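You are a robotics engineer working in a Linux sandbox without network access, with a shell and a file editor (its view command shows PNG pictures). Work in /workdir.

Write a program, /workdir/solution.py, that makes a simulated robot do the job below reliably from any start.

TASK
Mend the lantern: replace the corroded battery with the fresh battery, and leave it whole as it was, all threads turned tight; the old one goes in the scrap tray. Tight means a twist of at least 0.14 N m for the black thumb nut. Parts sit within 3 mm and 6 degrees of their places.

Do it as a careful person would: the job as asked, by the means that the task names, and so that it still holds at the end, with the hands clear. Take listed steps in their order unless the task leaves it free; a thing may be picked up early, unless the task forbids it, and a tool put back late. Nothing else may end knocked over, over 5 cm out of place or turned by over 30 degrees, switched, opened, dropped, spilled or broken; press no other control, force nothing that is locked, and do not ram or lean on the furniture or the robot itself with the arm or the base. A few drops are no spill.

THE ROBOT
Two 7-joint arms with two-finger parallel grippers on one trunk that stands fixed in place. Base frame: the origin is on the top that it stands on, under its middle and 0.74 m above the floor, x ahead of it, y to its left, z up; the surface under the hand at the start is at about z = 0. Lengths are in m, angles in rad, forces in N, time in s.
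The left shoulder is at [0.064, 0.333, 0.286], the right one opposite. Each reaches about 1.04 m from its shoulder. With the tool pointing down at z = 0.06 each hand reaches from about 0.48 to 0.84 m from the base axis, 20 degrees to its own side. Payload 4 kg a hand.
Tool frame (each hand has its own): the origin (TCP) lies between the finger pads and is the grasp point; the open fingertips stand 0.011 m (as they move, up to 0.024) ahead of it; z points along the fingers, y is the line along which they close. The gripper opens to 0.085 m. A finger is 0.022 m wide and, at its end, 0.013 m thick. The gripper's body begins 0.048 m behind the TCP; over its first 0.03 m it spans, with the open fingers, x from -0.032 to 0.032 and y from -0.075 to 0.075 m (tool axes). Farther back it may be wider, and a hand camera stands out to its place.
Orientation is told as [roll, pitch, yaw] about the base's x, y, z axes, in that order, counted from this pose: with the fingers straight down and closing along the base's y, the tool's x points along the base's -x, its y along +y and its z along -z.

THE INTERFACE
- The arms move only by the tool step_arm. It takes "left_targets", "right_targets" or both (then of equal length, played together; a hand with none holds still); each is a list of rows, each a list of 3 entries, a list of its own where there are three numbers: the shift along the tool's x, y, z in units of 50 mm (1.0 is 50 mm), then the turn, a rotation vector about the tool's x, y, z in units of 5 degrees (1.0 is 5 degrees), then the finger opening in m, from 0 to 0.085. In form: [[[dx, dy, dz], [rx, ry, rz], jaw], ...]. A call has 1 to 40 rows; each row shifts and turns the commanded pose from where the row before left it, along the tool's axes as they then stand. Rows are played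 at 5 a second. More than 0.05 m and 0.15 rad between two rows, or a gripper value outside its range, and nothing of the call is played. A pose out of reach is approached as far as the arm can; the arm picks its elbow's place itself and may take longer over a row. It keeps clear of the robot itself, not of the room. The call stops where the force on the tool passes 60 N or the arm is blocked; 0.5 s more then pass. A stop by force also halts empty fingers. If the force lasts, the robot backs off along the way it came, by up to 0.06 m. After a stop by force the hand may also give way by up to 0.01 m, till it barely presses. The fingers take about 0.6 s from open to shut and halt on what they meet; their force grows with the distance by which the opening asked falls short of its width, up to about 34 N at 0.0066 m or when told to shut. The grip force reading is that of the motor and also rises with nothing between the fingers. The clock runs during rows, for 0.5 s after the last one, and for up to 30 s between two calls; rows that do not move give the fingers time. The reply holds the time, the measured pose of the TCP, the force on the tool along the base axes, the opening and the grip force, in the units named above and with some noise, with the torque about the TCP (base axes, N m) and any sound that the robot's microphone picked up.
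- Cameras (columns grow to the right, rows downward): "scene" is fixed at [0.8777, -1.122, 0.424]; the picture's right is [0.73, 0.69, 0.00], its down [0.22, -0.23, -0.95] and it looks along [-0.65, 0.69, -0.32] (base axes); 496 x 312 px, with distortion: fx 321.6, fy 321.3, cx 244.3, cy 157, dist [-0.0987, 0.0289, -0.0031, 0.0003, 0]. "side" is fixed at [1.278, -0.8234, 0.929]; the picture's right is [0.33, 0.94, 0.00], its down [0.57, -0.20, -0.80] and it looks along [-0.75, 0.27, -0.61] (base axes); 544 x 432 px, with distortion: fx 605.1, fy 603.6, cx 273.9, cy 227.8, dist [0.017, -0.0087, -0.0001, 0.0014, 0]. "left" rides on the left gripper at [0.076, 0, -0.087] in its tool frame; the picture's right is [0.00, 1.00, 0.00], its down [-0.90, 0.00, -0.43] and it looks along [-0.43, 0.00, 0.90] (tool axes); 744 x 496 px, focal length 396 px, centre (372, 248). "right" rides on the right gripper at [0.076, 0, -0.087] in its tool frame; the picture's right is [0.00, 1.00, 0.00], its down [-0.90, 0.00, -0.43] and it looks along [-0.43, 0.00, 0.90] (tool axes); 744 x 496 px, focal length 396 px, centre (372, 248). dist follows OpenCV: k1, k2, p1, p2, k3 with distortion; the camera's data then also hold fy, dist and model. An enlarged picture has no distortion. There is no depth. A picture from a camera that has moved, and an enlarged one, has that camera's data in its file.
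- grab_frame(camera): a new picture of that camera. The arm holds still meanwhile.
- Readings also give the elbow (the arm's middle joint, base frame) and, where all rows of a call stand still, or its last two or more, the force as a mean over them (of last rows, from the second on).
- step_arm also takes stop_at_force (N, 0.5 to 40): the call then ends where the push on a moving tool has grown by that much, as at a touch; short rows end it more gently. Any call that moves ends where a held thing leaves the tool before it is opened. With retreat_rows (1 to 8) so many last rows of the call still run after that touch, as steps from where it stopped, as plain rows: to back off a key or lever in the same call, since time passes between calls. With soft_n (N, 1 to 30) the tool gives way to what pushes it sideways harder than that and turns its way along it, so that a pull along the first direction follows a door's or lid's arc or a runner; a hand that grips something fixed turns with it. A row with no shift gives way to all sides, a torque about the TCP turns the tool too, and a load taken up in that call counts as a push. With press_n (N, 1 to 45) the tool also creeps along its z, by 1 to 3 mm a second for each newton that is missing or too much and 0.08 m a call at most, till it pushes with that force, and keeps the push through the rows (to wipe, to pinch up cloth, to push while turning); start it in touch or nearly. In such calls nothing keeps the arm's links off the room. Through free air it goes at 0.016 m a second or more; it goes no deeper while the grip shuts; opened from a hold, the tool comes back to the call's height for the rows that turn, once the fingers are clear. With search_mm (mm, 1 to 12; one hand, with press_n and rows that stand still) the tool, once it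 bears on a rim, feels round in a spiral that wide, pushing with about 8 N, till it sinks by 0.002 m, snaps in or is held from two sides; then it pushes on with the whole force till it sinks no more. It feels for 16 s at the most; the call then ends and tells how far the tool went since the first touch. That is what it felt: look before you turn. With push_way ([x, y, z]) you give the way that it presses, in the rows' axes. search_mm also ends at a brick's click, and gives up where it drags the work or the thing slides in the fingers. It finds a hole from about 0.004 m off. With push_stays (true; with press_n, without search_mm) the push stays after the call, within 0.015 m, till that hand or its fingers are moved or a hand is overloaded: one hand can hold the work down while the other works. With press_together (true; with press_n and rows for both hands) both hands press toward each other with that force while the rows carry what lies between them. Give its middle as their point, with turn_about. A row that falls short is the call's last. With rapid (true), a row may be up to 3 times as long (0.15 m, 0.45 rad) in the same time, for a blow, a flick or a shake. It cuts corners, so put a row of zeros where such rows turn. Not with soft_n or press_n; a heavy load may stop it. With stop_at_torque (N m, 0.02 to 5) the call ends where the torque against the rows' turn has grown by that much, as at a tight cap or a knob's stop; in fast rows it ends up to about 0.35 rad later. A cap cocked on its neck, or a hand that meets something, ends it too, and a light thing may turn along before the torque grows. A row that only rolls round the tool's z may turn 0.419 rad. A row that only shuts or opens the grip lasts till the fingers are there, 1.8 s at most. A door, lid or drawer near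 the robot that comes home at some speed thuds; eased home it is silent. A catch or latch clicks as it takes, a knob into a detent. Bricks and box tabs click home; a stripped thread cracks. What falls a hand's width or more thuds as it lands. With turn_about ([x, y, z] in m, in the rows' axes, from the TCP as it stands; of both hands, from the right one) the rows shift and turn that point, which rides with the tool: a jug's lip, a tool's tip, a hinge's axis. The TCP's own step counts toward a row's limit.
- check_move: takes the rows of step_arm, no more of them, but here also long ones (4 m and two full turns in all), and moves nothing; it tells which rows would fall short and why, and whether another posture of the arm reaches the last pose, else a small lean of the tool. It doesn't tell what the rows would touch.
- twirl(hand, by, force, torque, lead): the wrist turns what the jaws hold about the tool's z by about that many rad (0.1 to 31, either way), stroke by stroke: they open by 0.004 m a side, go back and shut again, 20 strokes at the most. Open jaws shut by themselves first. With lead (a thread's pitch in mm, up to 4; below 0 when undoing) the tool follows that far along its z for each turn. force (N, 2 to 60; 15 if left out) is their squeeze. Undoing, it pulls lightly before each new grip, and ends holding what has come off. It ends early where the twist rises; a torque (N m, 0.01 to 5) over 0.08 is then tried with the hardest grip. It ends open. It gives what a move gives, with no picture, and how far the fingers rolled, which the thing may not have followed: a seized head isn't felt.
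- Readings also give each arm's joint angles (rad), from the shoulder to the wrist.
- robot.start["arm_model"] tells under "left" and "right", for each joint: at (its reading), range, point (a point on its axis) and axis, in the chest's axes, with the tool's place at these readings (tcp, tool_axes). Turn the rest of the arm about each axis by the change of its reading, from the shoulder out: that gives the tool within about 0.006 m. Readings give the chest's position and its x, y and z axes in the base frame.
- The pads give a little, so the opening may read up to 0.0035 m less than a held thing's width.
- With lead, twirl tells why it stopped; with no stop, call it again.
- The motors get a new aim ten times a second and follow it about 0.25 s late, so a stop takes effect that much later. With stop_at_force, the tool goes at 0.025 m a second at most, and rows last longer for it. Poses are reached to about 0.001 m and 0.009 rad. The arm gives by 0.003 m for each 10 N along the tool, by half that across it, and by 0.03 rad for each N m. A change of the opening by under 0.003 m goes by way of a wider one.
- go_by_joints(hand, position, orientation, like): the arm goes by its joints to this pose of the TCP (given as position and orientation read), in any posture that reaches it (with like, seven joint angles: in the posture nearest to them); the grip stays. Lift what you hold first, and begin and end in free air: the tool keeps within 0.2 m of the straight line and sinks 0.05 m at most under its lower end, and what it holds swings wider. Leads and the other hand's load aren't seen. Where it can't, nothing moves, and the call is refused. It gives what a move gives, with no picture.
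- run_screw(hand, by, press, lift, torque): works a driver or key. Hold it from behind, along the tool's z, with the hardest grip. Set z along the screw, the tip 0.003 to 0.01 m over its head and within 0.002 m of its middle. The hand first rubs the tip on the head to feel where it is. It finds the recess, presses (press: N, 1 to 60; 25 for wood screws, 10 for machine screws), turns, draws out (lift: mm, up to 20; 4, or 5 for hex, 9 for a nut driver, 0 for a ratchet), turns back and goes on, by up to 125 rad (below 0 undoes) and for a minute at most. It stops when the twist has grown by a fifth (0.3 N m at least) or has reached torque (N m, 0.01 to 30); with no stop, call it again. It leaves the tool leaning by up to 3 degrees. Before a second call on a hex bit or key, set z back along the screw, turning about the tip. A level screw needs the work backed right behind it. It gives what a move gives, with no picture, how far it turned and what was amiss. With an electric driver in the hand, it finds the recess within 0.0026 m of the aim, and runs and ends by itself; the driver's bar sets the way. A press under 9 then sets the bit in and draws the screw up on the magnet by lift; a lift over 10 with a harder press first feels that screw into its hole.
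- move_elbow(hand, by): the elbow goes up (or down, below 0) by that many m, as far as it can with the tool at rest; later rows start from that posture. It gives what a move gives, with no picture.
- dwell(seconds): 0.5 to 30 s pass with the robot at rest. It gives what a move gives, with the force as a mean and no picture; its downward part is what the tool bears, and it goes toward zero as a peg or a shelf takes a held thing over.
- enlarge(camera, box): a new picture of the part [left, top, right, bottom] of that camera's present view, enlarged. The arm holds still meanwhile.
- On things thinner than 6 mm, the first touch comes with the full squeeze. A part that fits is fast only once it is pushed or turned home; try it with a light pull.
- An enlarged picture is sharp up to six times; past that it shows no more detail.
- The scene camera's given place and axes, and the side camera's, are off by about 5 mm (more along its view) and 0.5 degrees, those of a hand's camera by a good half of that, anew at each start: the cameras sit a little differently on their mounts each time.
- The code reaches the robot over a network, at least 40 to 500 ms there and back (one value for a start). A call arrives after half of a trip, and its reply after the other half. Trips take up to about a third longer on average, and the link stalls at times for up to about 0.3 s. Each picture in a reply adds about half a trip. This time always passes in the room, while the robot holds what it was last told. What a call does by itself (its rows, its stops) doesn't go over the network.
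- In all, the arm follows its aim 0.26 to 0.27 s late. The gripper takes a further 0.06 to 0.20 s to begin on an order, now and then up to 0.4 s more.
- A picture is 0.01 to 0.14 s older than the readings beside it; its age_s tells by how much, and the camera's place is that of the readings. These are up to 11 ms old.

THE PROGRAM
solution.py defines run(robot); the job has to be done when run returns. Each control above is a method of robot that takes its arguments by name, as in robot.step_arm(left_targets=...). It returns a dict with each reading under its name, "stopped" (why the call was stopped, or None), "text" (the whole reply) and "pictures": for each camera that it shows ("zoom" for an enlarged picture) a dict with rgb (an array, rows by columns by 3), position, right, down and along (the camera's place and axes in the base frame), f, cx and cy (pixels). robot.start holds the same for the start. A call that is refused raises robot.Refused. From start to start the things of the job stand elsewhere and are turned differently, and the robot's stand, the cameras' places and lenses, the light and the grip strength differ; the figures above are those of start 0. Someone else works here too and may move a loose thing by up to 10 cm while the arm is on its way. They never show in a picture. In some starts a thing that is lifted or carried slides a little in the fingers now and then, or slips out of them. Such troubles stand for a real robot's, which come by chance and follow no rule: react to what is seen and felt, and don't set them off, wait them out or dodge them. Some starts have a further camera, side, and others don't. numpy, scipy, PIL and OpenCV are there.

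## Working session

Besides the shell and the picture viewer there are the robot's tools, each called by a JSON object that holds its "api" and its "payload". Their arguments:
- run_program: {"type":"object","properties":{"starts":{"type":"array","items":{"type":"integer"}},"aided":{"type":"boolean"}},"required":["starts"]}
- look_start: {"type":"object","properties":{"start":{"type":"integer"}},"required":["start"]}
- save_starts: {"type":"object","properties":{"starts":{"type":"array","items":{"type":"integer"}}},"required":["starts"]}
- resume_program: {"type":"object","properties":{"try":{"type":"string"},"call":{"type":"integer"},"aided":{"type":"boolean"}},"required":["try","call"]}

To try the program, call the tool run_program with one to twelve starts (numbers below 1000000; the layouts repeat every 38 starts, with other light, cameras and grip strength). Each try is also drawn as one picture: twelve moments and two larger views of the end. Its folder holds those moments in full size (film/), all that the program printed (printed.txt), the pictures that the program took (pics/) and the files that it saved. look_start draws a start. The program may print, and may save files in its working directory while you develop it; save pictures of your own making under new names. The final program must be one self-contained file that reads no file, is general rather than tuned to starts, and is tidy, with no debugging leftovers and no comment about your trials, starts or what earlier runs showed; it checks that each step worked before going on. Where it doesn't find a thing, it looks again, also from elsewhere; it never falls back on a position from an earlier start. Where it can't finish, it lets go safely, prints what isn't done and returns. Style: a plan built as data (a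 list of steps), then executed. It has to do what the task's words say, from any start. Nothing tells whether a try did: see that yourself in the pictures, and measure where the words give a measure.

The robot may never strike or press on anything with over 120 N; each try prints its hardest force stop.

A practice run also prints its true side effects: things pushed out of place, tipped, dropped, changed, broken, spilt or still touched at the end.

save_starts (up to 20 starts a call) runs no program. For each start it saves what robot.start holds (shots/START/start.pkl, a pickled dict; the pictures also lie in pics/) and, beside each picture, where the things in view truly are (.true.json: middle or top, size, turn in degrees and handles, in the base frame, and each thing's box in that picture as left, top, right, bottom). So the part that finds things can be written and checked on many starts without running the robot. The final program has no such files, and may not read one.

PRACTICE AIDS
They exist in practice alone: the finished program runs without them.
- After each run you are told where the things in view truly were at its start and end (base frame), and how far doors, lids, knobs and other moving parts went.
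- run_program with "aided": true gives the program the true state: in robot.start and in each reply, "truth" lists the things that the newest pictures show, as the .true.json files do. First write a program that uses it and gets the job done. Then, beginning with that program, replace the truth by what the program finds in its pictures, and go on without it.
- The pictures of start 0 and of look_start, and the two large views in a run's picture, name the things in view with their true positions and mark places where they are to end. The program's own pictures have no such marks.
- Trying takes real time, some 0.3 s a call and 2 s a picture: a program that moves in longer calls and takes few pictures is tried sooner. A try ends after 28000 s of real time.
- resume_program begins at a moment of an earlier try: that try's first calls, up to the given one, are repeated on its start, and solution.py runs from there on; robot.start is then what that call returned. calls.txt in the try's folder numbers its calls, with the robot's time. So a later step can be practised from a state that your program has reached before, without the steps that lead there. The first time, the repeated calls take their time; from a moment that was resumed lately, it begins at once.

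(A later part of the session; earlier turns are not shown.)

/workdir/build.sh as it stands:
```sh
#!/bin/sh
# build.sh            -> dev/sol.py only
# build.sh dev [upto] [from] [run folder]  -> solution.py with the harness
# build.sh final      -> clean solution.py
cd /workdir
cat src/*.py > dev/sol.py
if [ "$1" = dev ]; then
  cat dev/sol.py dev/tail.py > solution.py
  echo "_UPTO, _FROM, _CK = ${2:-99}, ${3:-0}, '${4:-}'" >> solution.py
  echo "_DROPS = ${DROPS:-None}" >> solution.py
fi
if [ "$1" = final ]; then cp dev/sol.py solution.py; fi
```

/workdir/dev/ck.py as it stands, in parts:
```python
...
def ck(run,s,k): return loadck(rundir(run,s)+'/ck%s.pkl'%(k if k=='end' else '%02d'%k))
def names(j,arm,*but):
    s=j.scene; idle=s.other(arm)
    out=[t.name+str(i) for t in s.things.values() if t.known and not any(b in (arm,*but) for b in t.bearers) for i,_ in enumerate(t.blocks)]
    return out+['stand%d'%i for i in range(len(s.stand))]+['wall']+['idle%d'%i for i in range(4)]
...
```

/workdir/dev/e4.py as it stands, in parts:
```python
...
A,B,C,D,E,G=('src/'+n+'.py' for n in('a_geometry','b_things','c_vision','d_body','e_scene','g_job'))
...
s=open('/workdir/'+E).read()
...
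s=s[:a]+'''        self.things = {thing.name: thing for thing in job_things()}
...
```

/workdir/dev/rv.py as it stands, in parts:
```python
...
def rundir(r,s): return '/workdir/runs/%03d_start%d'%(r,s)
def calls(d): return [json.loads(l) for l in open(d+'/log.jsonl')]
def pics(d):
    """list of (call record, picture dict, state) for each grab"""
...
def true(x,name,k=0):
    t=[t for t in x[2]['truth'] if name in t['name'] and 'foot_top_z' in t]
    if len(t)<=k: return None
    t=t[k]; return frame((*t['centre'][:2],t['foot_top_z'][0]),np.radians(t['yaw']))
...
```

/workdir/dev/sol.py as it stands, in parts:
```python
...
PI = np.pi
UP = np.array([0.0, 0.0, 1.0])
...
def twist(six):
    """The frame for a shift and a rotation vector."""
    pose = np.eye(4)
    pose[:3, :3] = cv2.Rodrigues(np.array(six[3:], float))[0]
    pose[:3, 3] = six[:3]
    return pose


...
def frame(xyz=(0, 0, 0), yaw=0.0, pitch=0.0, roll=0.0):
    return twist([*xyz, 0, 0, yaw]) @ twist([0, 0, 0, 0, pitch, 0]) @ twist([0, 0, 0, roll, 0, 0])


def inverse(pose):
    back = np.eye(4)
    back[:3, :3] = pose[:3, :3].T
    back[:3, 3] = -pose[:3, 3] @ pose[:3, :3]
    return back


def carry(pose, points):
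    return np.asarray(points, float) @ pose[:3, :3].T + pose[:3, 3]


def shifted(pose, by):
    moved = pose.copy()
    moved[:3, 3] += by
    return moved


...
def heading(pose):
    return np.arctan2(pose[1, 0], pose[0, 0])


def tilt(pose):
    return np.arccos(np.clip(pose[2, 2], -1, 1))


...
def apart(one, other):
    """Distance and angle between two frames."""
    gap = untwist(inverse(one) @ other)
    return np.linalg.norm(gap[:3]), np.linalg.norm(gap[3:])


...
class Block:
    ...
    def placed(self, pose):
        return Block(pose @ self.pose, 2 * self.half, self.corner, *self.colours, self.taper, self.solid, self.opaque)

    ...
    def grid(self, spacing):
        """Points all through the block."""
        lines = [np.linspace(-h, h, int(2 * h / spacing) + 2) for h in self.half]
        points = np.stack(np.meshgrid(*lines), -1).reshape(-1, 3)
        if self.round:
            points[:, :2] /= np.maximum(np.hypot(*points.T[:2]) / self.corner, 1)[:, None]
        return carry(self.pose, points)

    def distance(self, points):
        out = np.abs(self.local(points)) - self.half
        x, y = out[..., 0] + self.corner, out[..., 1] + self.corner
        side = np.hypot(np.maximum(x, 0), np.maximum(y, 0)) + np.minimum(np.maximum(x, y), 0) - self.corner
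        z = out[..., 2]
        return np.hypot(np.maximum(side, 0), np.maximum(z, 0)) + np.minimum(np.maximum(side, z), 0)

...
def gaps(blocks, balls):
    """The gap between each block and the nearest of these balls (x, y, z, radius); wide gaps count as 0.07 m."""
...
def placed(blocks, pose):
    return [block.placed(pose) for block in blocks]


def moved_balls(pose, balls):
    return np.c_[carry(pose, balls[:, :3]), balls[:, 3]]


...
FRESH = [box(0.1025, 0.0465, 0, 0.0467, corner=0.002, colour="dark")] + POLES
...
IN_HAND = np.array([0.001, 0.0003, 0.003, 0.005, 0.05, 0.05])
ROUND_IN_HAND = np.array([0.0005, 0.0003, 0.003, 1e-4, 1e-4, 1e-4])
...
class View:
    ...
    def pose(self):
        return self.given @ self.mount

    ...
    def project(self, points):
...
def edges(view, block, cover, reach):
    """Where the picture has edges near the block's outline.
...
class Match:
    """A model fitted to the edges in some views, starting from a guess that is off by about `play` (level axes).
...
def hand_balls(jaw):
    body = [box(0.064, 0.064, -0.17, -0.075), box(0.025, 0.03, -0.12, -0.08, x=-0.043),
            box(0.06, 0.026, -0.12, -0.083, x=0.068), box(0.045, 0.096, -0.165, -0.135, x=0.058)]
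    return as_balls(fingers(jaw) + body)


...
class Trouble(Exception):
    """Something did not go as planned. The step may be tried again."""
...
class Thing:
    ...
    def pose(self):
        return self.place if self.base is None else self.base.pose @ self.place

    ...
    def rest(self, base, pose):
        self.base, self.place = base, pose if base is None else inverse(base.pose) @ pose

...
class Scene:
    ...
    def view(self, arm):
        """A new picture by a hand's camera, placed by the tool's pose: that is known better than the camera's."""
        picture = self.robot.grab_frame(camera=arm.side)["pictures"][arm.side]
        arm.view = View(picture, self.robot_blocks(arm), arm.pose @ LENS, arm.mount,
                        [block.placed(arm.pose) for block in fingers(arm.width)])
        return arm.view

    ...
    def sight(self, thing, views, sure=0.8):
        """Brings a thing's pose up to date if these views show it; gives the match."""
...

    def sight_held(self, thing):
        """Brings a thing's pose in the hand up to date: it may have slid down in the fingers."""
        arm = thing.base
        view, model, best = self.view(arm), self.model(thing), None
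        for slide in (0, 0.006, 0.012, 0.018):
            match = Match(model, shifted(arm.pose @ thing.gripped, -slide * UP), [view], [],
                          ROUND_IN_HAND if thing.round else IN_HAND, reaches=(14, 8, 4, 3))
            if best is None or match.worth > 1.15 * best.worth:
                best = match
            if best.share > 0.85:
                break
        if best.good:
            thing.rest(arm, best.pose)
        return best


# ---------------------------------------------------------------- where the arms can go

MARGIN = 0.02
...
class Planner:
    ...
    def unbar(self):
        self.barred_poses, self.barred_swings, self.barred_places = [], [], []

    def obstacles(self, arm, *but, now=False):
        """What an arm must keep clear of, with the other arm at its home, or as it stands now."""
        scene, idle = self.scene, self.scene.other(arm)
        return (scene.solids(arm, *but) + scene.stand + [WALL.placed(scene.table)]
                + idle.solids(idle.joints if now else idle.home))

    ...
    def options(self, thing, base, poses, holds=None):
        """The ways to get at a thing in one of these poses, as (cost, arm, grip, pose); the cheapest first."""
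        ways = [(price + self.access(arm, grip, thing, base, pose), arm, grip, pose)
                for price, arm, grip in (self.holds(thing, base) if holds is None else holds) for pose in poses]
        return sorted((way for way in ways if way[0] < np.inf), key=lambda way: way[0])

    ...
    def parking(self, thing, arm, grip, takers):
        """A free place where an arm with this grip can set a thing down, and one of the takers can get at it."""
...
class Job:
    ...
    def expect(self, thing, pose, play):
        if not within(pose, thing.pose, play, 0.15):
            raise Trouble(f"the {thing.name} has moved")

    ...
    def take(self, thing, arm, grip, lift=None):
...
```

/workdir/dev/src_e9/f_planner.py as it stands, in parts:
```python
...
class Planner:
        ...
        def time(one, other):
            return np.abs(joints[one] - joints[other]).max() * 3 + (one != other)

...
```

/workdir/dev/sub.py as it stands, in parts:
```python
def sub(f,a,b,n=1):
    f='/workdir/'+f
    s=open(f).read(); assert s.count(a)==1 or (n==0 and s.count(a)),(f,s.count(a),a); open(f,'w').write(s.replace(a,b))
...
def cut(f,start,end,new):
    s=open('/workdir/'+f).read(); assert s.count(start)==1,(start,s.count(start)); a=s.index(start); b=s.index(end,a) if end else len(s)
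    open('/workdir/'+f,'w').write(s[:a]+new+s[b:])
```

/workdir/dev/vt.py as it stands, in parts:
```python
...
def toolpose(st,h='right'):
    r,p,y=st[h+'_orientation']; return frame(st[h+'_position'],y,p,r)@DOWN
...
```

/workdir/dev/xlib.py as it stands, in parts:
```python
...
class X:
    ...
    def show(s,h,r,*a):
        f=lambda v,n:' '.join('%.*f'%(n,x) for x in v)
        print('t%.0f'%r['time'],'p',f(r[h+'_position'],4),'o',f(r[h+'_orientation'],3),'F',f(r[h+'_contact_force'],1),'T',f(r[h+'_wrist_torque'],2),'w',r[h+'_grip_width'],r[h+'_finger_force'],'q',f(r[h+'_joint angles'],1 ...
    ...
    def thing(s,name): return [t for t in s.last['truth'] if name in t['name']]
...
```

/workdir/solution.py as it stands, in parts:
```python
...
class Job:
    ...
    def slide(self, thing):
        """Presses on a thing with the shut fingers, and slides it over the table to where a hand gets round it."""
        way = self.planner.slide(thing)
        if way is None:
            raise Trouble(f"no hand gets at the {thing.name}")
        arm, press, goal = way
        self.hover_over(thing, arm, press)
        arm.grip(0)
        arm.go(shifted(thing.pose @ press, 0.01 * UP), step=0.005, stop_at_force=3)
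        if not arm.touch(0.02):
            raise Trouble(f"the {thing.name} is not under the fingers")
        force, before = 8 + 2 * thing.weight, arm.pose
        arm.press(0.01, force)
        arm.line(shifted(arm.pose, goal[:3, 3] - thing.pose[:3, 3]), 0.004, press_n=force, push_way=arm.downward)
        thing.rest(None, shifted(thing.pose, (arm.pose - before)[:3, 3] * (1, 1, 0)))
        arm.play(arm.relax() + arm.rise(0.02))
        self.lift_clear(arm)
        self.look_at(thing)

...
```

```bash
cd /workdir; grep -B12 -m3 "do not get round the fresh" runs/033_start134/log.txt | cut -c1-200 | grep -v "J [lr] "
```

```text
 313 t1087 grab_ r put_in>bring>pick_up>take>reach_for>hover_over>view pic69
       sight fresh battery good 78/82 doubt 0.2 ERR(-0.9 -1.7 -0.0) -0.2 tilt 0/0.0
 314 t1089 step_ r put_in>bring>pick_up>take>reach_for>grip (0.2092 -0.4073 0.1496) y1.29 w0.0563 F(0.1 0.1 -0.1)
 315 t1092 step_ r put_in>bring>pick_up>take>reach_for (0.2065 -0.4046 0.0873) y1.29 w0.0563 F(-0.3 0.4 -0.8)
 316 t1092 grab_ r put_in>bring>pick_up>take>reach_for>view pic70
       search fresh battery good 72/102 doubt 0.1 ERR(-0.2 0.2 -0.0) 0.2 tilt 0/0.0
       sight fresh battery good 73/102 doubt 0.1 ERR(-0.1 0.2 -0.0) 0.2 tilt 0/0.0
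 317 t1096 step_ r put_in>bring>pick_up>take>reach_for>settle (0.2072 -0.4026 0.0872) y1.30 w0.0563 F(0.9 0.5 0.2) cpu1.6
 318 t1099 step_ r put_in>bring>pick_up>take>reach_for (0.2083 -0.4031 0.0395) y1.30 w0.0563 F(0.1 -0.2 0.5)
 319 t1099 grab_ r put_in>bring>pick_up>take>reach_for>view pic71
       search fresh battery None 
       sight fresh battery BAD 30/86 doubt 0.4 ERR(-0.1 0.2 -0.0) 0.2 tilt 0/0.0
!!!! TROUBLE the fingers do not get round the fresh battery [('put_in', 1900), ('bring', 1746), ('pick_up', 1661), ('_take', 2174), ('take', 1613), ('reach_for', 1597)]
--
 329 t1130 grab_ r put_in>bring>pick_up>take>reach_for>hover_over>view pic73
       sight fresh battery good 77/82 doubt 0.3 ERR(-1.1 -1.3 -0.0) -0.1 tilt 0/0.0
 330 t1132 step_ r put_in>bring>pick_up>take>reach_for>grip (0.2076 -0.4026 0.1500) y1.30 w0.0563 F(0.1 0.2 -0.2)
 331 t1135 step_ r put_in>bring>pick_up>take>reach_for (0.2074 -0.4043 0.0868) y1.29 w0.0563 F(0.8 -0.9 0.2)
 332 t1135 grab_ r put_in>bring>pick_up>take>reach_for>view pic74
       search fresh battery good 74/104 doubt 0.1 ERR(0.0 -0.0 -0.0) 0.2 tilt 0/0.0
       sight fresh battery good 73/104 doubt 0.1 ERR(0.1 0.0 -0.0) 0.2 tilt 0/0.0
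 333 t1138 step_ r put_in>bring>pick_up>take>reach_for>settle (0.2084 -0.4028 0.0866) y1.30 w0.0563 F(-0.9 0.3 0.1) cpu1.7
 334 t1142 step_ r put_in>bring>pick_up>take>reach_for (0.2061 -0.4020 0.0395) y1.30 w0.0563 F(-0.4 0.6 -0.4)
 335 t1142 grab_ r put_in>bring>pick_up>take>reach_for>view pic75
       search fresh battery None 
       sight fresh battery BAD 28/85 doubt 0.5 ERR(0.1 0.0 -0.0) 0.2 tilt 0/0.0
!!!! TROUBLE the fingers do not get round the fresh battery [('put_in', 1900), ('bring', 1746), ('pick_up', 1661), ('_take', 2174), ('take', 1613), ('reach_for', 1597)]
--
 345 t1172 grab_ r put_in>bring>pick_up>take>reach_for>hover_over>view pic77
       sight fresh battery good 77/82 doubt 0.3 ERR(-1.0 -1.6 -0.0) -0.1 tilt 0/0.0
 346 t1175 step_ r put_in>bring>pick_up>take>reach_for>grip (0.2079 -0.4028 0.1496) y1.30 w0.0561 F(-0.2 -0.2 0.2)
 347 t1178 step_ r put_in>bring>pick_up>take>reach_for (0.2075 -0.4048 0.0873) y1.29 w0.0561 F(-0.2 -0.3 0.3)
 348 t1178 grab_ r put_in>bring>pick_up>take>reach_for>view pic78
       search fresh battery good 69/102 doubt 0.1 ERR(-0.2 0.2 -0.0) 0.2 tilt 0/0.0
       sight fresh battery good 69/102 doubt 0.1 ERR(-0.2 0.2 -0.0) 0.2 tilt 0/0.0
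 349 t1182 step_ r put_in>bring>pick_up>take>reach_for>settle (0.2076 -0.4026 0.0869) y1.30 w0.0561 F(-0.1 0.3 -0.2) cpu1.6
 350 t1185 step_ r put_in>bring>pick_up>take>reach_for (0.2080 -0.4024 0.0399) y1.29 w0.0561 F(0.0 0.3 0.3)
 351 t1185 grab_ r put_in>bring>pick_up>take>reach_for>view pic79
       search fresh battery None 
       sight fresh battery BAD 27/86 doubt 0.3 ERR(-0.2 0.2 -0.0) 0.2 tilt 0/0.0
!!!! TROUBLE the fingers do not get round the fresh battery [('put_in', 1900), ('bring', 1746), ('pick_up', 1661), ('_take', 2174), ('take', 1613), ('reach_for', 1597)]
```

```bash
cd /workdir/dev; cat > b2.py <<'E'
from ck import *
import inspect
print(inspect.getsource(draw))
P={x[0]['n']:x for x in pics(rundir(33,134))}
ims=[]
for n in (316,319):
    x=P[n]; v=view(x); T=true(x,'fresh')
    best=max((Match(FRESH,T@frame(yaw=t),[v],[]) for t in (0,PI)),key=lambda m:m.worth)
    print(best.hits,best.shown)
    for b in placed(FRESH,best.pose):
        p,off,_=edges(v,b,placed(FRESH,best.pose),3)
        for q,o in zip(v.project(p),off): cv2.circle(v.rgb,tuple(np.rint(q).astype(int)),2,(0,255,0) if abs(o)<1.5 else (255,0,0),-1) if b.colour else 0
    ims.append(v.rgb)
show(ims,2,700)
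j=ck(33,130,'end'); arm=j.planner.worker; h=j.things['hood']
print(arm.side,h.pose[:3,3],np.degrees(heading(h.pose)),'lantern',j.lantern.pose[:3,3],np.degrees(heading(j.lantern.pose)))
P={x[0]['n']:x for x in pics(rundir(33,130))}
tool=toolpose(P[518][2],'right')
N=names(j,arm,h); B=j.planner.obstacles(arm,h)
for dz in (0,-0.013):
    balls=moved_balls(shifted(tool,dz*UP),hand_balls(0.04))
    g=gaps(B,balls); print([(N[i],round(g[i],4)) for i in np.argsort(g)[:4]])
    for i in np.argsort(g)[:3]:
        k=B[i].distance(balls[:,:3]).argmin(); print(N[i],hand_balls(0.04)[k]*1000)
for i,b in enumerate(B):
    if N[i] in('deck0','lantern7','lantern6','globe1'):
        pts=carry(inverse(tool),b.grid(0.002)); k=np.argsort(np.hypot(pts[:,0],pts[:,1]))[0]; print(N[i],pts[k]*1000)
d=[b for i,b in enumerate(B) if N[i]=='deck0'][0]
print(carry(inverse(tool),carry(d.pose,[d.half*(a,b,1) for a in(-1,1) for b in (-1,1)]))*1000)
E
python b2.py
```

```text
def draw(view,blocks,cover=(),reach=4,scale=1,im=None):
    if im is None:
        im=view.rgb.copy(); im[view.blank]=im[view.blank]//2+np.array([0,40,60],np.uint8)
        im=cv2.resize(im,None,fx=scale,fy=scale,interpolation=cv2.INTER_CUBIC)
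    for b in blocks:
        if not b.colour: continue
        p,off,pull=edges(view,b,list(blocks)+list(cover),reach)
        for u,o in zip(view.project(p),off):
            c=(255,0,255) if not np.isfinite(o) else (0,255,0) if abs(o)<1.5 else (255,255,0)
            cv2.circle(im,tuple(np.rint((u+0.5)*scale-0.5).astype(int).tolist()),1 if scale==1 else 2,c,-1)
    return im

88 102
24 87
right [ 0.453 -0.393 -0.   ] -123.95173297326026 lantern [ 0.352 -0.287 -0.   ] -19.637847681215277
[('deck0', np.float64(0.0066)), ('lantern3', np.float64(0.0119)), ('lantern4', np.float64(0.0121)), ('lantern7', np.float64(0.0239))]
deck0 [  0.    -56.    -19.358   0.   ]
lantern3 [ 19.    -56.    -19.358   0.   ]
lantern4 [  0.    -56.    -19.358   0.   ]
[('deck0', np.float64(0.0031)), ('lantern3', np.float64(0.0055)), ('lantern4', np.float64(0.006)), ('lantern7', np.float64(0.0239))]
deck0 [  0.    -56.    -19.358   0.   ]
lantern3 [ 19.    -56.    -19.358   0.   ]
lantern4 [  0.    -56.    -19.358   0.   ]
lantern6 [  14.255 -202.055 -100.129]
lantern7 [ 43.975 -78.661 -99.941]
deck0 [  1.175 -55.519 -12.807]
globe1 [  24.335 -115.215  -82.974]
[[ -38.121 -206.489  -13.031]
 [  58.655 -231.677  -13.275]
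 [   1.175  -55.519  -12.807]
 [  97.95   -80.708  -13.051]]
```

View /workdir/pics/t.png

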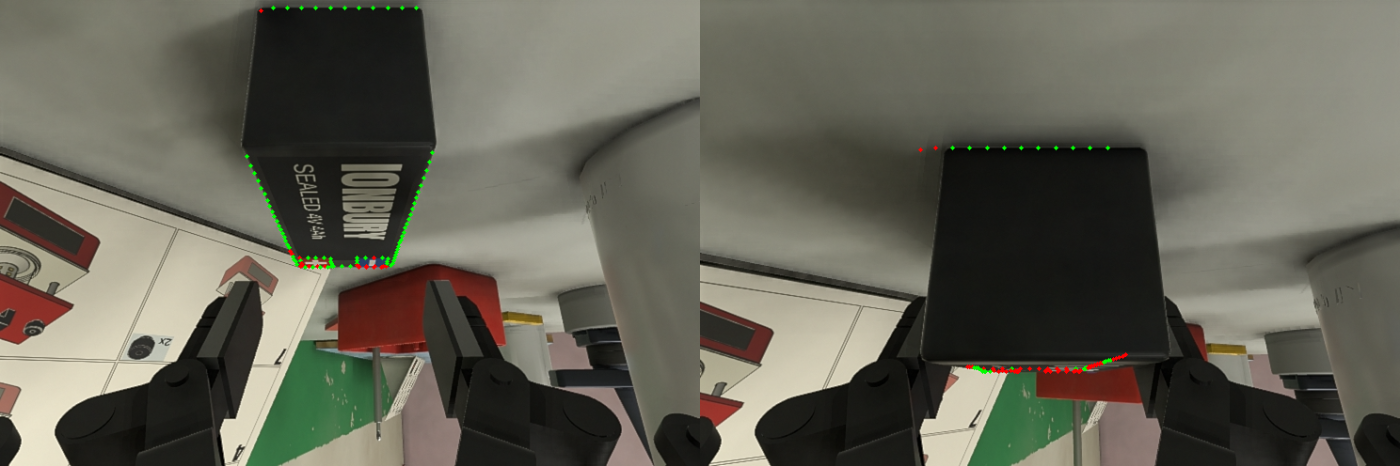

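```bash
cd /workdir/dev; cat > b3.py <<'E'
from ck import *
C=calls(rundir(33,130))
for c in C:
    r=c['reply']
    if c['n']>510 and r.get('stopped'):
        T=toolpose(r,'right')
        print(c['n'],r['right_position'],T[:3,:3].T@r['right_contact_force'],T[:3,:3].T@r['right_wrist_torque'])
        last=r
print(last['text'][:900])
P={x[0]['n']:x for x in pics(rundir(33,130))}
print([(t['name'],t['centre'],t.get('tilt')) for t in P[518][2]['truth'] if 'centre' in t])
E
python b3.py; ls ../runs/033_start130/film | head -20
```

```text
517 [0.4544, -0.3925, 0.0593] [ 0.388  0.221 -1.1  ] [ 0.072 -0.    -0.01 ]
528 [0.4535, -0.3932, 0.0587] [ 0.194  0.47  -0.501] [ 0.072  0.036 -0.04 ]
539 [0.4533, -0.394, 0.0583] [ 1.415  0.126 -0.7  ] [ 0.061 -0.017  0.01 ]
550 [0.4531, -0.3925, 0.0591] [-0.274  0.3   -1.701] [ 0.089 -0.011 -0.03 ]
561 [0.455, -0.3929, 0.0577] [-0.39   0.859  0.002] [-0.017 -0.025 -0.01 ]
573 [0.4538, -0.3931, 0.058] [ 0.307  0.27  -1.701] [ 0.02   0.011 -0.01 ]
584 [0.4534, -0.394, 0.0576] [ 0.554 -0.251 -0.102] [ 0.044 -0.006 -0.01 ]
596 [0.455, -0.3941, 0.0551] [-0.356  1.083  0.501] [ 0.014  0.003 -0.01 ]
time: 1602.5
left_position: [0.2333, 0.2116, 0.4002]
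left_orientation: [0.0, 0.0, 2.543]
left_contact_force: [0.1, 0.6, 0.2]
left_wrist_torque: [-0.01, 0.0, -0.02]
left_grip_width: 0.0444
left_finger_force: 0.1
left_joint angles: [0.553, -0.25, -0.026, 1.768, -0.007, 1.621, 0.019]
left_elbow: [-0.0276, 0.3908, 0.6909]
right_position: [0.455, -0.3941, 0.0551]
right_orientation: [0.0, -0.002, -2.162]
right_contact_force: [0.7, -0.9, -0.5]
right_wrist_torque: [0.01, 0.01, 0.01]
right_grip_width: 0.0398
right_finger_force: 0.1
right_joint angles: [-0.173, 0.6, -0.014, 1.997, 0.019, 0.545, 1.124]
right_elbow: [0.293, -0.3758, 0.6315]
right joints allow a turn about the tool's z of: [5.236, -2.967]
chest position: [-0.0001, -0.0002, 0.2858]
chest axes: [[1.0, 0.0, 0.0], [0.0, 1.0, 0.0], [0.0, 0.0, 1.0]]
stopped in row 8 (right hand): the force on the tool changed by as much as was asked; the c
[('red lantern body', [0.353, -0.288, 0.08], 0), ('fresh battery', [0.354, -0.288, 0.029], 0), ('white lamp deck', [0.353, -0.288, 0.101], 0), ('clear lantern globe', [0.354, -0.288, 0.107], 0), ('red lantern hood', [0.453, -0.393, 0.022], 0), ('black thumb nut', [0.473, -0.474, 0.009], 0), ('black thumb nut', [0.552, -0.476, 0.009], 0), ('scrap tray', [0.366, -0.601, 0.016], 0), ('leaflet', [0.435, -0.118, 0.133], 0)]
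00_0s.png
01_46s.png
02_117s.png
03_183s.png
04_271s.png
05_377s.png
06_481s.png
07_683s.png
08_972s.png
09_1200s.png
10_1411s.png
11_1617s.png
```

```bash
cd /workdir/dev; cat > e13.py <<'E'
from sub import *
cut(E,'    def sight_held(self, thing):','        if best.good:\n            thing.rest(arm, best.pose)','''    def sight_held(self, thing):
        """Brings a thing's pose in the hand up to date.

        It may have slid down in the fingers and, if it is held off its middle, have tipped.
        """
        arm, before, best = thing.base, thing.pose, None
        view, model, pads = self.view(arm), self.model(thing), frame(carry(arm.pose, (0, 0, 0.02)))
        gripped = inverse(pads) @ arm.pose @ thing.gripped
        axis = np.cross(UP, gripped[:3, 3])
        overhang = np.linalg.norm(axis)
        for tip, slide in itertools.product((0, 0.3, 0.6, 0.9) if overhang > 0.012 else (0,), (0, 0.006, 0.012, 0.018)):
            guess = pads @ twist([*(-slide * UP), *(tip * axis / max(overhang, 0.012))]) @ gripped
            match = Match(model, guess, [view], [], ROUND_IN_HAND if thing.round else IN_HAND)
            if best is None or match.worth > 1.15 * best.worth:
                best = match
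            if best.share > 0.85:
                break
''')
E
cat sub.py; grep -n "sight_held" ../src/*.py
```

```text
def sub(f,a,b,n=1):
    f='/workdir/'+f
    s=open(f).read(); assert s.count(a)==1 or (n==0 and s.count(a)),(f,s.count(a),a); open(f,'w').write(s.replace(a,b))
A,B,C,D,E,F,G=('src/'+n+'.py' for n in('a_geometry','b_things','c_vision','d_body','e_scene','f_planner','g_job'))
def cut(f,start,end,new):
    s=open('/workdir/'+f).read(); assert s.count(start)==1,(start,s.count(start)); a=s.index(start); b=s.index(end,a) if end else len(s)
    open('/workdir/'+f,'w').write(s[:a]+new+s[b:])
../src/e_scene.py:274:    def sight_held(self, thing):
../src/g_job.py:226:        self.scene.sight_held(thing)
../src/g_job.py:271:        self.scene.sight_held(thing)
../src/g_job.py:282:                    self.scene.sight_held(thing)
../src/g_job.py:299:        self.scene.sight_held(thing)
../src/g_job.py:406:        self.scene.sight_held(nut)
```

```bash
cd /workdir; for s in 124 131 127; do echo "--- $s"; grep "TROUBLE\|INJECT\|trace" runs/033_start$s/log.txt | sed 's/\[(.*//' | cut -c1-150 | uniq -c | tail -12; done
```

```text
--- 124
      1        trace globe False ERR(63.5 -274.7 187.0) 0.0 tilt 90/0.0 None 
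      1  448 t1573 go_by r recover>hunt>trace>close_views>travel>move>swing (0.1901 -0.3339 0.3706) y2.41 w0.0437 F(0.1 -0.1 -0.7) cpu24.9
      1  449 t1573 grab_ r recover>hunt>trace>close_views>view pic103
      1        trace globe False ERR(63.5 -274.7 187.0) 0.0 tilt 90/0.0 None 
      1  463 t1681 go_by r recover>hunt>trace>close_views>travel>move>swing (0.3301 -0.1934 0.3705) y1.51 w0.0437 F(0.3 0.0 -0.2) cpu64.5
      1  464 t1681 grab_ r recover>hunt>trace>close_views>view pic108
      1  465 t1684 go_by r recover>hunt>trace>close_views>travel>move>swing (0.1904 -0.2640 0.3704) y1.51 w0.0437 F(-0.1 -0.2 0.7)
      1  466 t1684 grab_ r recover>hunt>trace>close_views>view pic109
      1        trace globe True ERR(66.3 -275.4 73.0) 0.0 tilt 90/3.3 lantern 
      2 !!!! TROUBLE the lantern is not to be seen 
      1 !!!! TROUBLE the lantern was not where it had been 
      2 !!!! TROUBLE the lantern is not to be seen 
--- 131
      1  440 t1831 go_by r recover>hunt>trace>close_views>travel>move>swing (0.2954 -0.0903 0.3740) y2.83 w0.0384 F(0.5 0.4 0.0)
      1  441 t1834 go_by r recover>hunt>trace>close_views>travel>move>swing (0.3953 -0.3328 0.3290) y2.44 w0.0384 F(0.3 -0.1 -0.4)
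      1  442 t1834 grab_ r recover>hunt>trace>close_views>view pic112
      1  443 t1838 go_by r recover>hunt>trace>close_views>travel>move>swing (0.3252 -0.4029 0.3291) y1.48 w0.0384 F(0.8 0.1 0.0)
      1  444 t1838 grab_ r recover>hunt>trace>close_views>view pic113
      1        trace corroded battery False ERR(49.3 44.0 162.1) -17.3 tilt 90/0.0 None 
      1  445 t1859 go_by r recover>hunt>trace>close_views>travel>move>swing (0.3951 -0.5430 0.3290) y-3.01 w0.0384 F(0.0 -0.4 0.6) cpu13.2
      1  446 t1859 grab_ r recover>hunt>trace>close_views>view pic114
      1        trace corroded battery False ERR(49.3 44.0 162.1) -17.3 tilt 90/0.0 None 
      1  447 t1881 go_by r recover>hunt>trace>close_views>travel>move>swing (0.3251 -0.4025 0.3288) y-1.31 w0.0384 F(0.0 0.3 0.0) cpu15.8
      1  448 t1881 grab_ r recover>hunt>trace>close_views>view pic115
      1        trace corroded battery False ERR(49.3 44.0 162.1) -17.3 tilt 90/0.0 None 
--- 127
      1  117 t451 grab_ r recover>hunt>trace>close_views>view pic29
      1  118 t457 go_by r recover>hunt>trace>close_views>travel>move>swing (0.4544 -0.3754 0.1383) y0.93 w0.0128 F(0.9 -0.6 -0.9)
      1  119 t457 grab_ r recover>hunt>trace>close_views>view pic30
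      1        trace first nut True ERR(0.2 0.6 0.0) 0.0F tilt 0/0.0 None 
      1 #### INJECT corroded battery at [ 0.327 -0.398  0.133] speed 0.05 from lantern 0.00
      1 !!!! TROUBLE INJECTED corroded battery 
      1  286 t1026 go_by r recover>hunt>trace>close_views>travel>move>swing (0.3262 -0.3289 0.3094) y2.44 w0.0382 F(-0.1 -0.8 -0.5)
      1  287 t1026 grab_ r recover>hunt>trace>close_views>view pic61
      1  288 t1032 go_by r recover>hunt>trace>close_views>travel>move>swing (0.2563 -0.3290 0.3087) y1.04 w0.0382 F(0.1 -0.7 0.2)
      1  289 t1032 grab_ r recover>hunt>trace>close_views>view pic62
      1        trace corroded battery True ERR(-6.3 0.4 14.6) 0.7 tilt 17/14.8 lantern 
      7 !!!! TROUBLE the fingers do not get round the corroded battery 
```

```bash
cd /workdir; grep -n "sight tray\|search tray\|INJECT\|STOP" runs/033_start131/log.txt | cut -c1-170 | tail -12; cd dev; cat > b4.py <<'E'
from ck import *
last=None
for c in calls(rundir(33,131)):
    for t in c['reply'].get('truth',[]):
        if t['name']=='scrap tray' and t.get('centre')!=last and 'centre' in t:
            last=t['centre']; print(c['n'],last,t.get('yaw'),c['where'])
E
python b4.py
```

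```text
28:       search tray None 
77:  48 t174 step_ r make_room>haul>set_down>touch (0.3427 -0.3455 0.1839) y-2.76 w0.0134 F(0.1 -0.3 -9.2) STOP stopped in row 7 (right hand): the force on the tool chang
159: 117 t471 step_ r take_off>set_aside>put>set_down>touch (0.2745 0.0502 0.0279) y-2.09 w0.0215 F(-0.1 0.6 0.3) STOP stopped in row 17 (right hand): the force on the to
225: 174 t720 step_ r take_off>set_aside>put>set_down>touch (0.3496 -0.6254 0.0276) y2.35 w0.0217 F(0.2 0.9 -0.1) STOP stopped in row 18 (right hand): the force on the to
253: 193 t767 step_ r take_off>set_aside>put>set_down>touch (0.2749 -0.0502 0.0466) y-3.03 w0.0139 F(0.1 -0.1 0.9) STOP stopped in row 17 (right hand): the force on the t
287: 218 t820 step_ r take_off>set_aside>put>set_down>touch (0.5493 -0.4000 0.0637) y3.00 w0.0573 F(-0.1 0.0 0.4) STOP stopped in row 18 (right hand): the force on the to
317: 239 t876 step_ r take_off>set_aside>put>set_down>touch (0.0745 0.1518 0.0622) y-0.81 w0.0242 F(-0.4 -0.1 0.9) STOP stopped in row 17 (right hand): the force on the t
348:#### INJECT bar at [ 0.314 -0.295  0.178] speed 0.12 from lantern 0.03
352:!!!! TROUBLE INJECTED bar [('take_off', 1883), ('set_aside', 1722), ('put', 1703), ('travel', 1453), ('move', 1439), ('_swing', 2210), ('_drop', 2188)]
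363:       sight tray good 68/69 doubt 0.1 ERR(0.7 0.2 0.0) 0.3F tilt 0/0.0
384:#### INJECT corroded battery at [ 0.387 -0.39   0.168] speed 0.08 from lantern 0.06
388:!!!! TROUBLE INJECTED corroded battery [('scrap', 1892), ('bring', 1753), ('put', 1703), ('travel', 1453), ('move', 1439), ('_swing', 2210), ('_drop', 2188)]
1 [0.435, -0.503, 0.016] -125.0 find_table>view
283 [0.556, -0.604, 0.016] 175.0 scrap>bring>put>travel>move
```

```bash
cd /workdir/dev; cat >> e13.py <<'E'
sub(E,'''        if best.good:
            thing.rest(arm, best.pose)
        return best''','''        if best.good:
            thing.rest(arm, best.pose)
        if apart(before, thing.pose)[1] > 0.2:
            raise Trouble(f"the {thing.name} has tipped in the fingers")
        return best''')
sub(G,'''            if self.scene.sight(thing, [self.scene.view(arm)]).absent or apart(arm.pose, goal)[0] > 0.004:
                raise Trouble(f"the fingers do not get round the {thing.name}")
            self.expect(thing, planned, play)
''','''            gone = self.scene.sight(thing, [self.scene.view(arm)]).absent and height > 0
            self.expect(thing, planned, play)
            if gone or apart(arm.pose, goal)[0] > 0.004:
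                if thing.base is None:
                    self.planner.barred_poses.append((arm, thing.pose @ grip))
                raise Trouble(f"the fingers do not get round the {thing.name}")
''')
sub(G,'''        if way is None:
            raise Trouble(f"no hand gets at the {thing.name}")
        arm, press, goal = way
''','''        if way is None:
            return
        arm, press, goal = way
''')
sub(G,'''        if way is None:
            raise Trouble(f"no hand gets at the {thing.name}")
        self.take(thing, *way)
''','''        if way is None:
            self.planner.unbar()
            raise Trouble(f"no hand gets at the {thing.name}")
        self.take(thing, *way)
''')
sub(G,'''        arm, grip = thing.base, inverse(thing.gripped)
        place = self.planner.parking(thing, arm, grip, takers or [(0, arm, grip)])
''','''        arm, grip = thing.base, inverse(thing.gripped)
        tipped = apart(thing.place, thing.gripped)[1] > 0.2
        place = self.planner.parking(thing, arm, inverse(thing.place) if tipped else grip, takers or [(0, arm, grip)])
''')
E
python e13.py; cd ..; ./build.sh; cd dev; cat > b5.py <<'E'
from ck import *
import types
j=ck(33,132,'end'); s=j.scene; arm=j.planner.worker; bar=j.things['bar']
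P={x[0]['n']:x for x in pics(rundir(33,132))}
print(bar.base, bar.gripped[:3,3])
for n in (364,367,373,379,277,281):
    x=P[n]; arm.pose=toolpose(x[2],'right'); bar.base=arm; bar.place=bar.gripped
    v=view(x,arm.mount); s.view=lambda a:v
    t0=time.time()
    try: m=s.sight_held(bar); print('no trouble',m.hits,m.shown)
    except Trouble as e: print(e)
    t=[t for t in x[2]['truth'] if 'bar' in t['name']][0]
    print(n,'err',(carry(bar.pose,(0,0,0.007))-t['centre'])*1000,np.degrees(tilt(bar.pose)),t['tilt'],'%.1fs'%(time.time()-t0))
    if n==367:
        arm.joints=np.array(x[2]['right_joint angles'])
        ends=j.planner.options(bar,j.lantern,[j.lantern.pose@bar.seat]); takers=[(0,a,g) for _,a,g,_ in ends]
        t0=time.time(); print(j.planner.parking(bar,arm,inverse(bar.place),takers),time.time()-t0)
E
python b5.py
```

```text
None [0.028 0.    0.027]
the bar has tipped in the fingers
364 err [0.464 0.534 1.225] 38.26363355140701 35 0.2s
the bar has tipped in the fingers
367 err [-1.245  0.281  2.537] 39.114520420004226 35 0.2s
[[ 0.356 -0.935  0.     0.575]
 [ 0.935  0.356  0.    -0.55 ]
 [ 0.     0.     1.     0.   ]
 [ 0.     0.     0.     1.   ]] 0.9237534999847412
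the bar has tipped in the fingers
373 err [-0.293  0.973  1.829] 36.405423736709785 33 0.2s
the bar has tipped in the fingers
379 err [-0.907  0.205  1.925] 36.53721963706537 33 0.2s
no trouble 46 46
277 err [-0.314  0.316  0.575] 0.5136332278748652 0 0.0s
no trouble 46 46
281 err [-0.073  0.307 -0.558] 1.1467232066962807 0 0.0s
```

```bash
cd /workdir/dev; python - <<'E'
from sub import *
sub(G,'''        """Presses on a thing with the shut fingers, and slides it over the table to where a hand gets round it."""''','''        """Presses on a thing with the shut fingers and slides it to where a hand gets round it, if there is a way."""''')
E
cd ..; ./build.sh final; awk 'length>120{print FILENAME": "FNR}' solution.py; python -m pyflakes solution.py 2>&1 | head; cat dev/fk.sh; cd dev; timeout 400 ./fk.sh None "[3,18]" 2>&1 | tail -8; mkdir -p src_e13; cp ../src/*.py src_e13/
```

```text
python3.13: No module named pyflakes
#!/bin/sh
cd /workdir/dev; SEED=$1 python -u fake.py "$2" 99 2>&1 | sed 's/fi>r se>r ho>r gl>r de>r ba>r/R/; s/fi>l se>l ho>l gl>l de>l ba>l/L/; s/ back0.000.0.00//; s/cal4 //g; s/pics [0-9]* //' | cut -c1-200
18 OK t=1355 cpu 70 L8.1 off0.00 edge0.00 hi1.3/0.0 R15 5 W=r d0.08 r0.27 R 
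3 OK t=1247 cpu 72 L8.5 off0.00 edge0.00 hi1.1/0.0 R15 5 W=l d0.00 r0.32 L 
```

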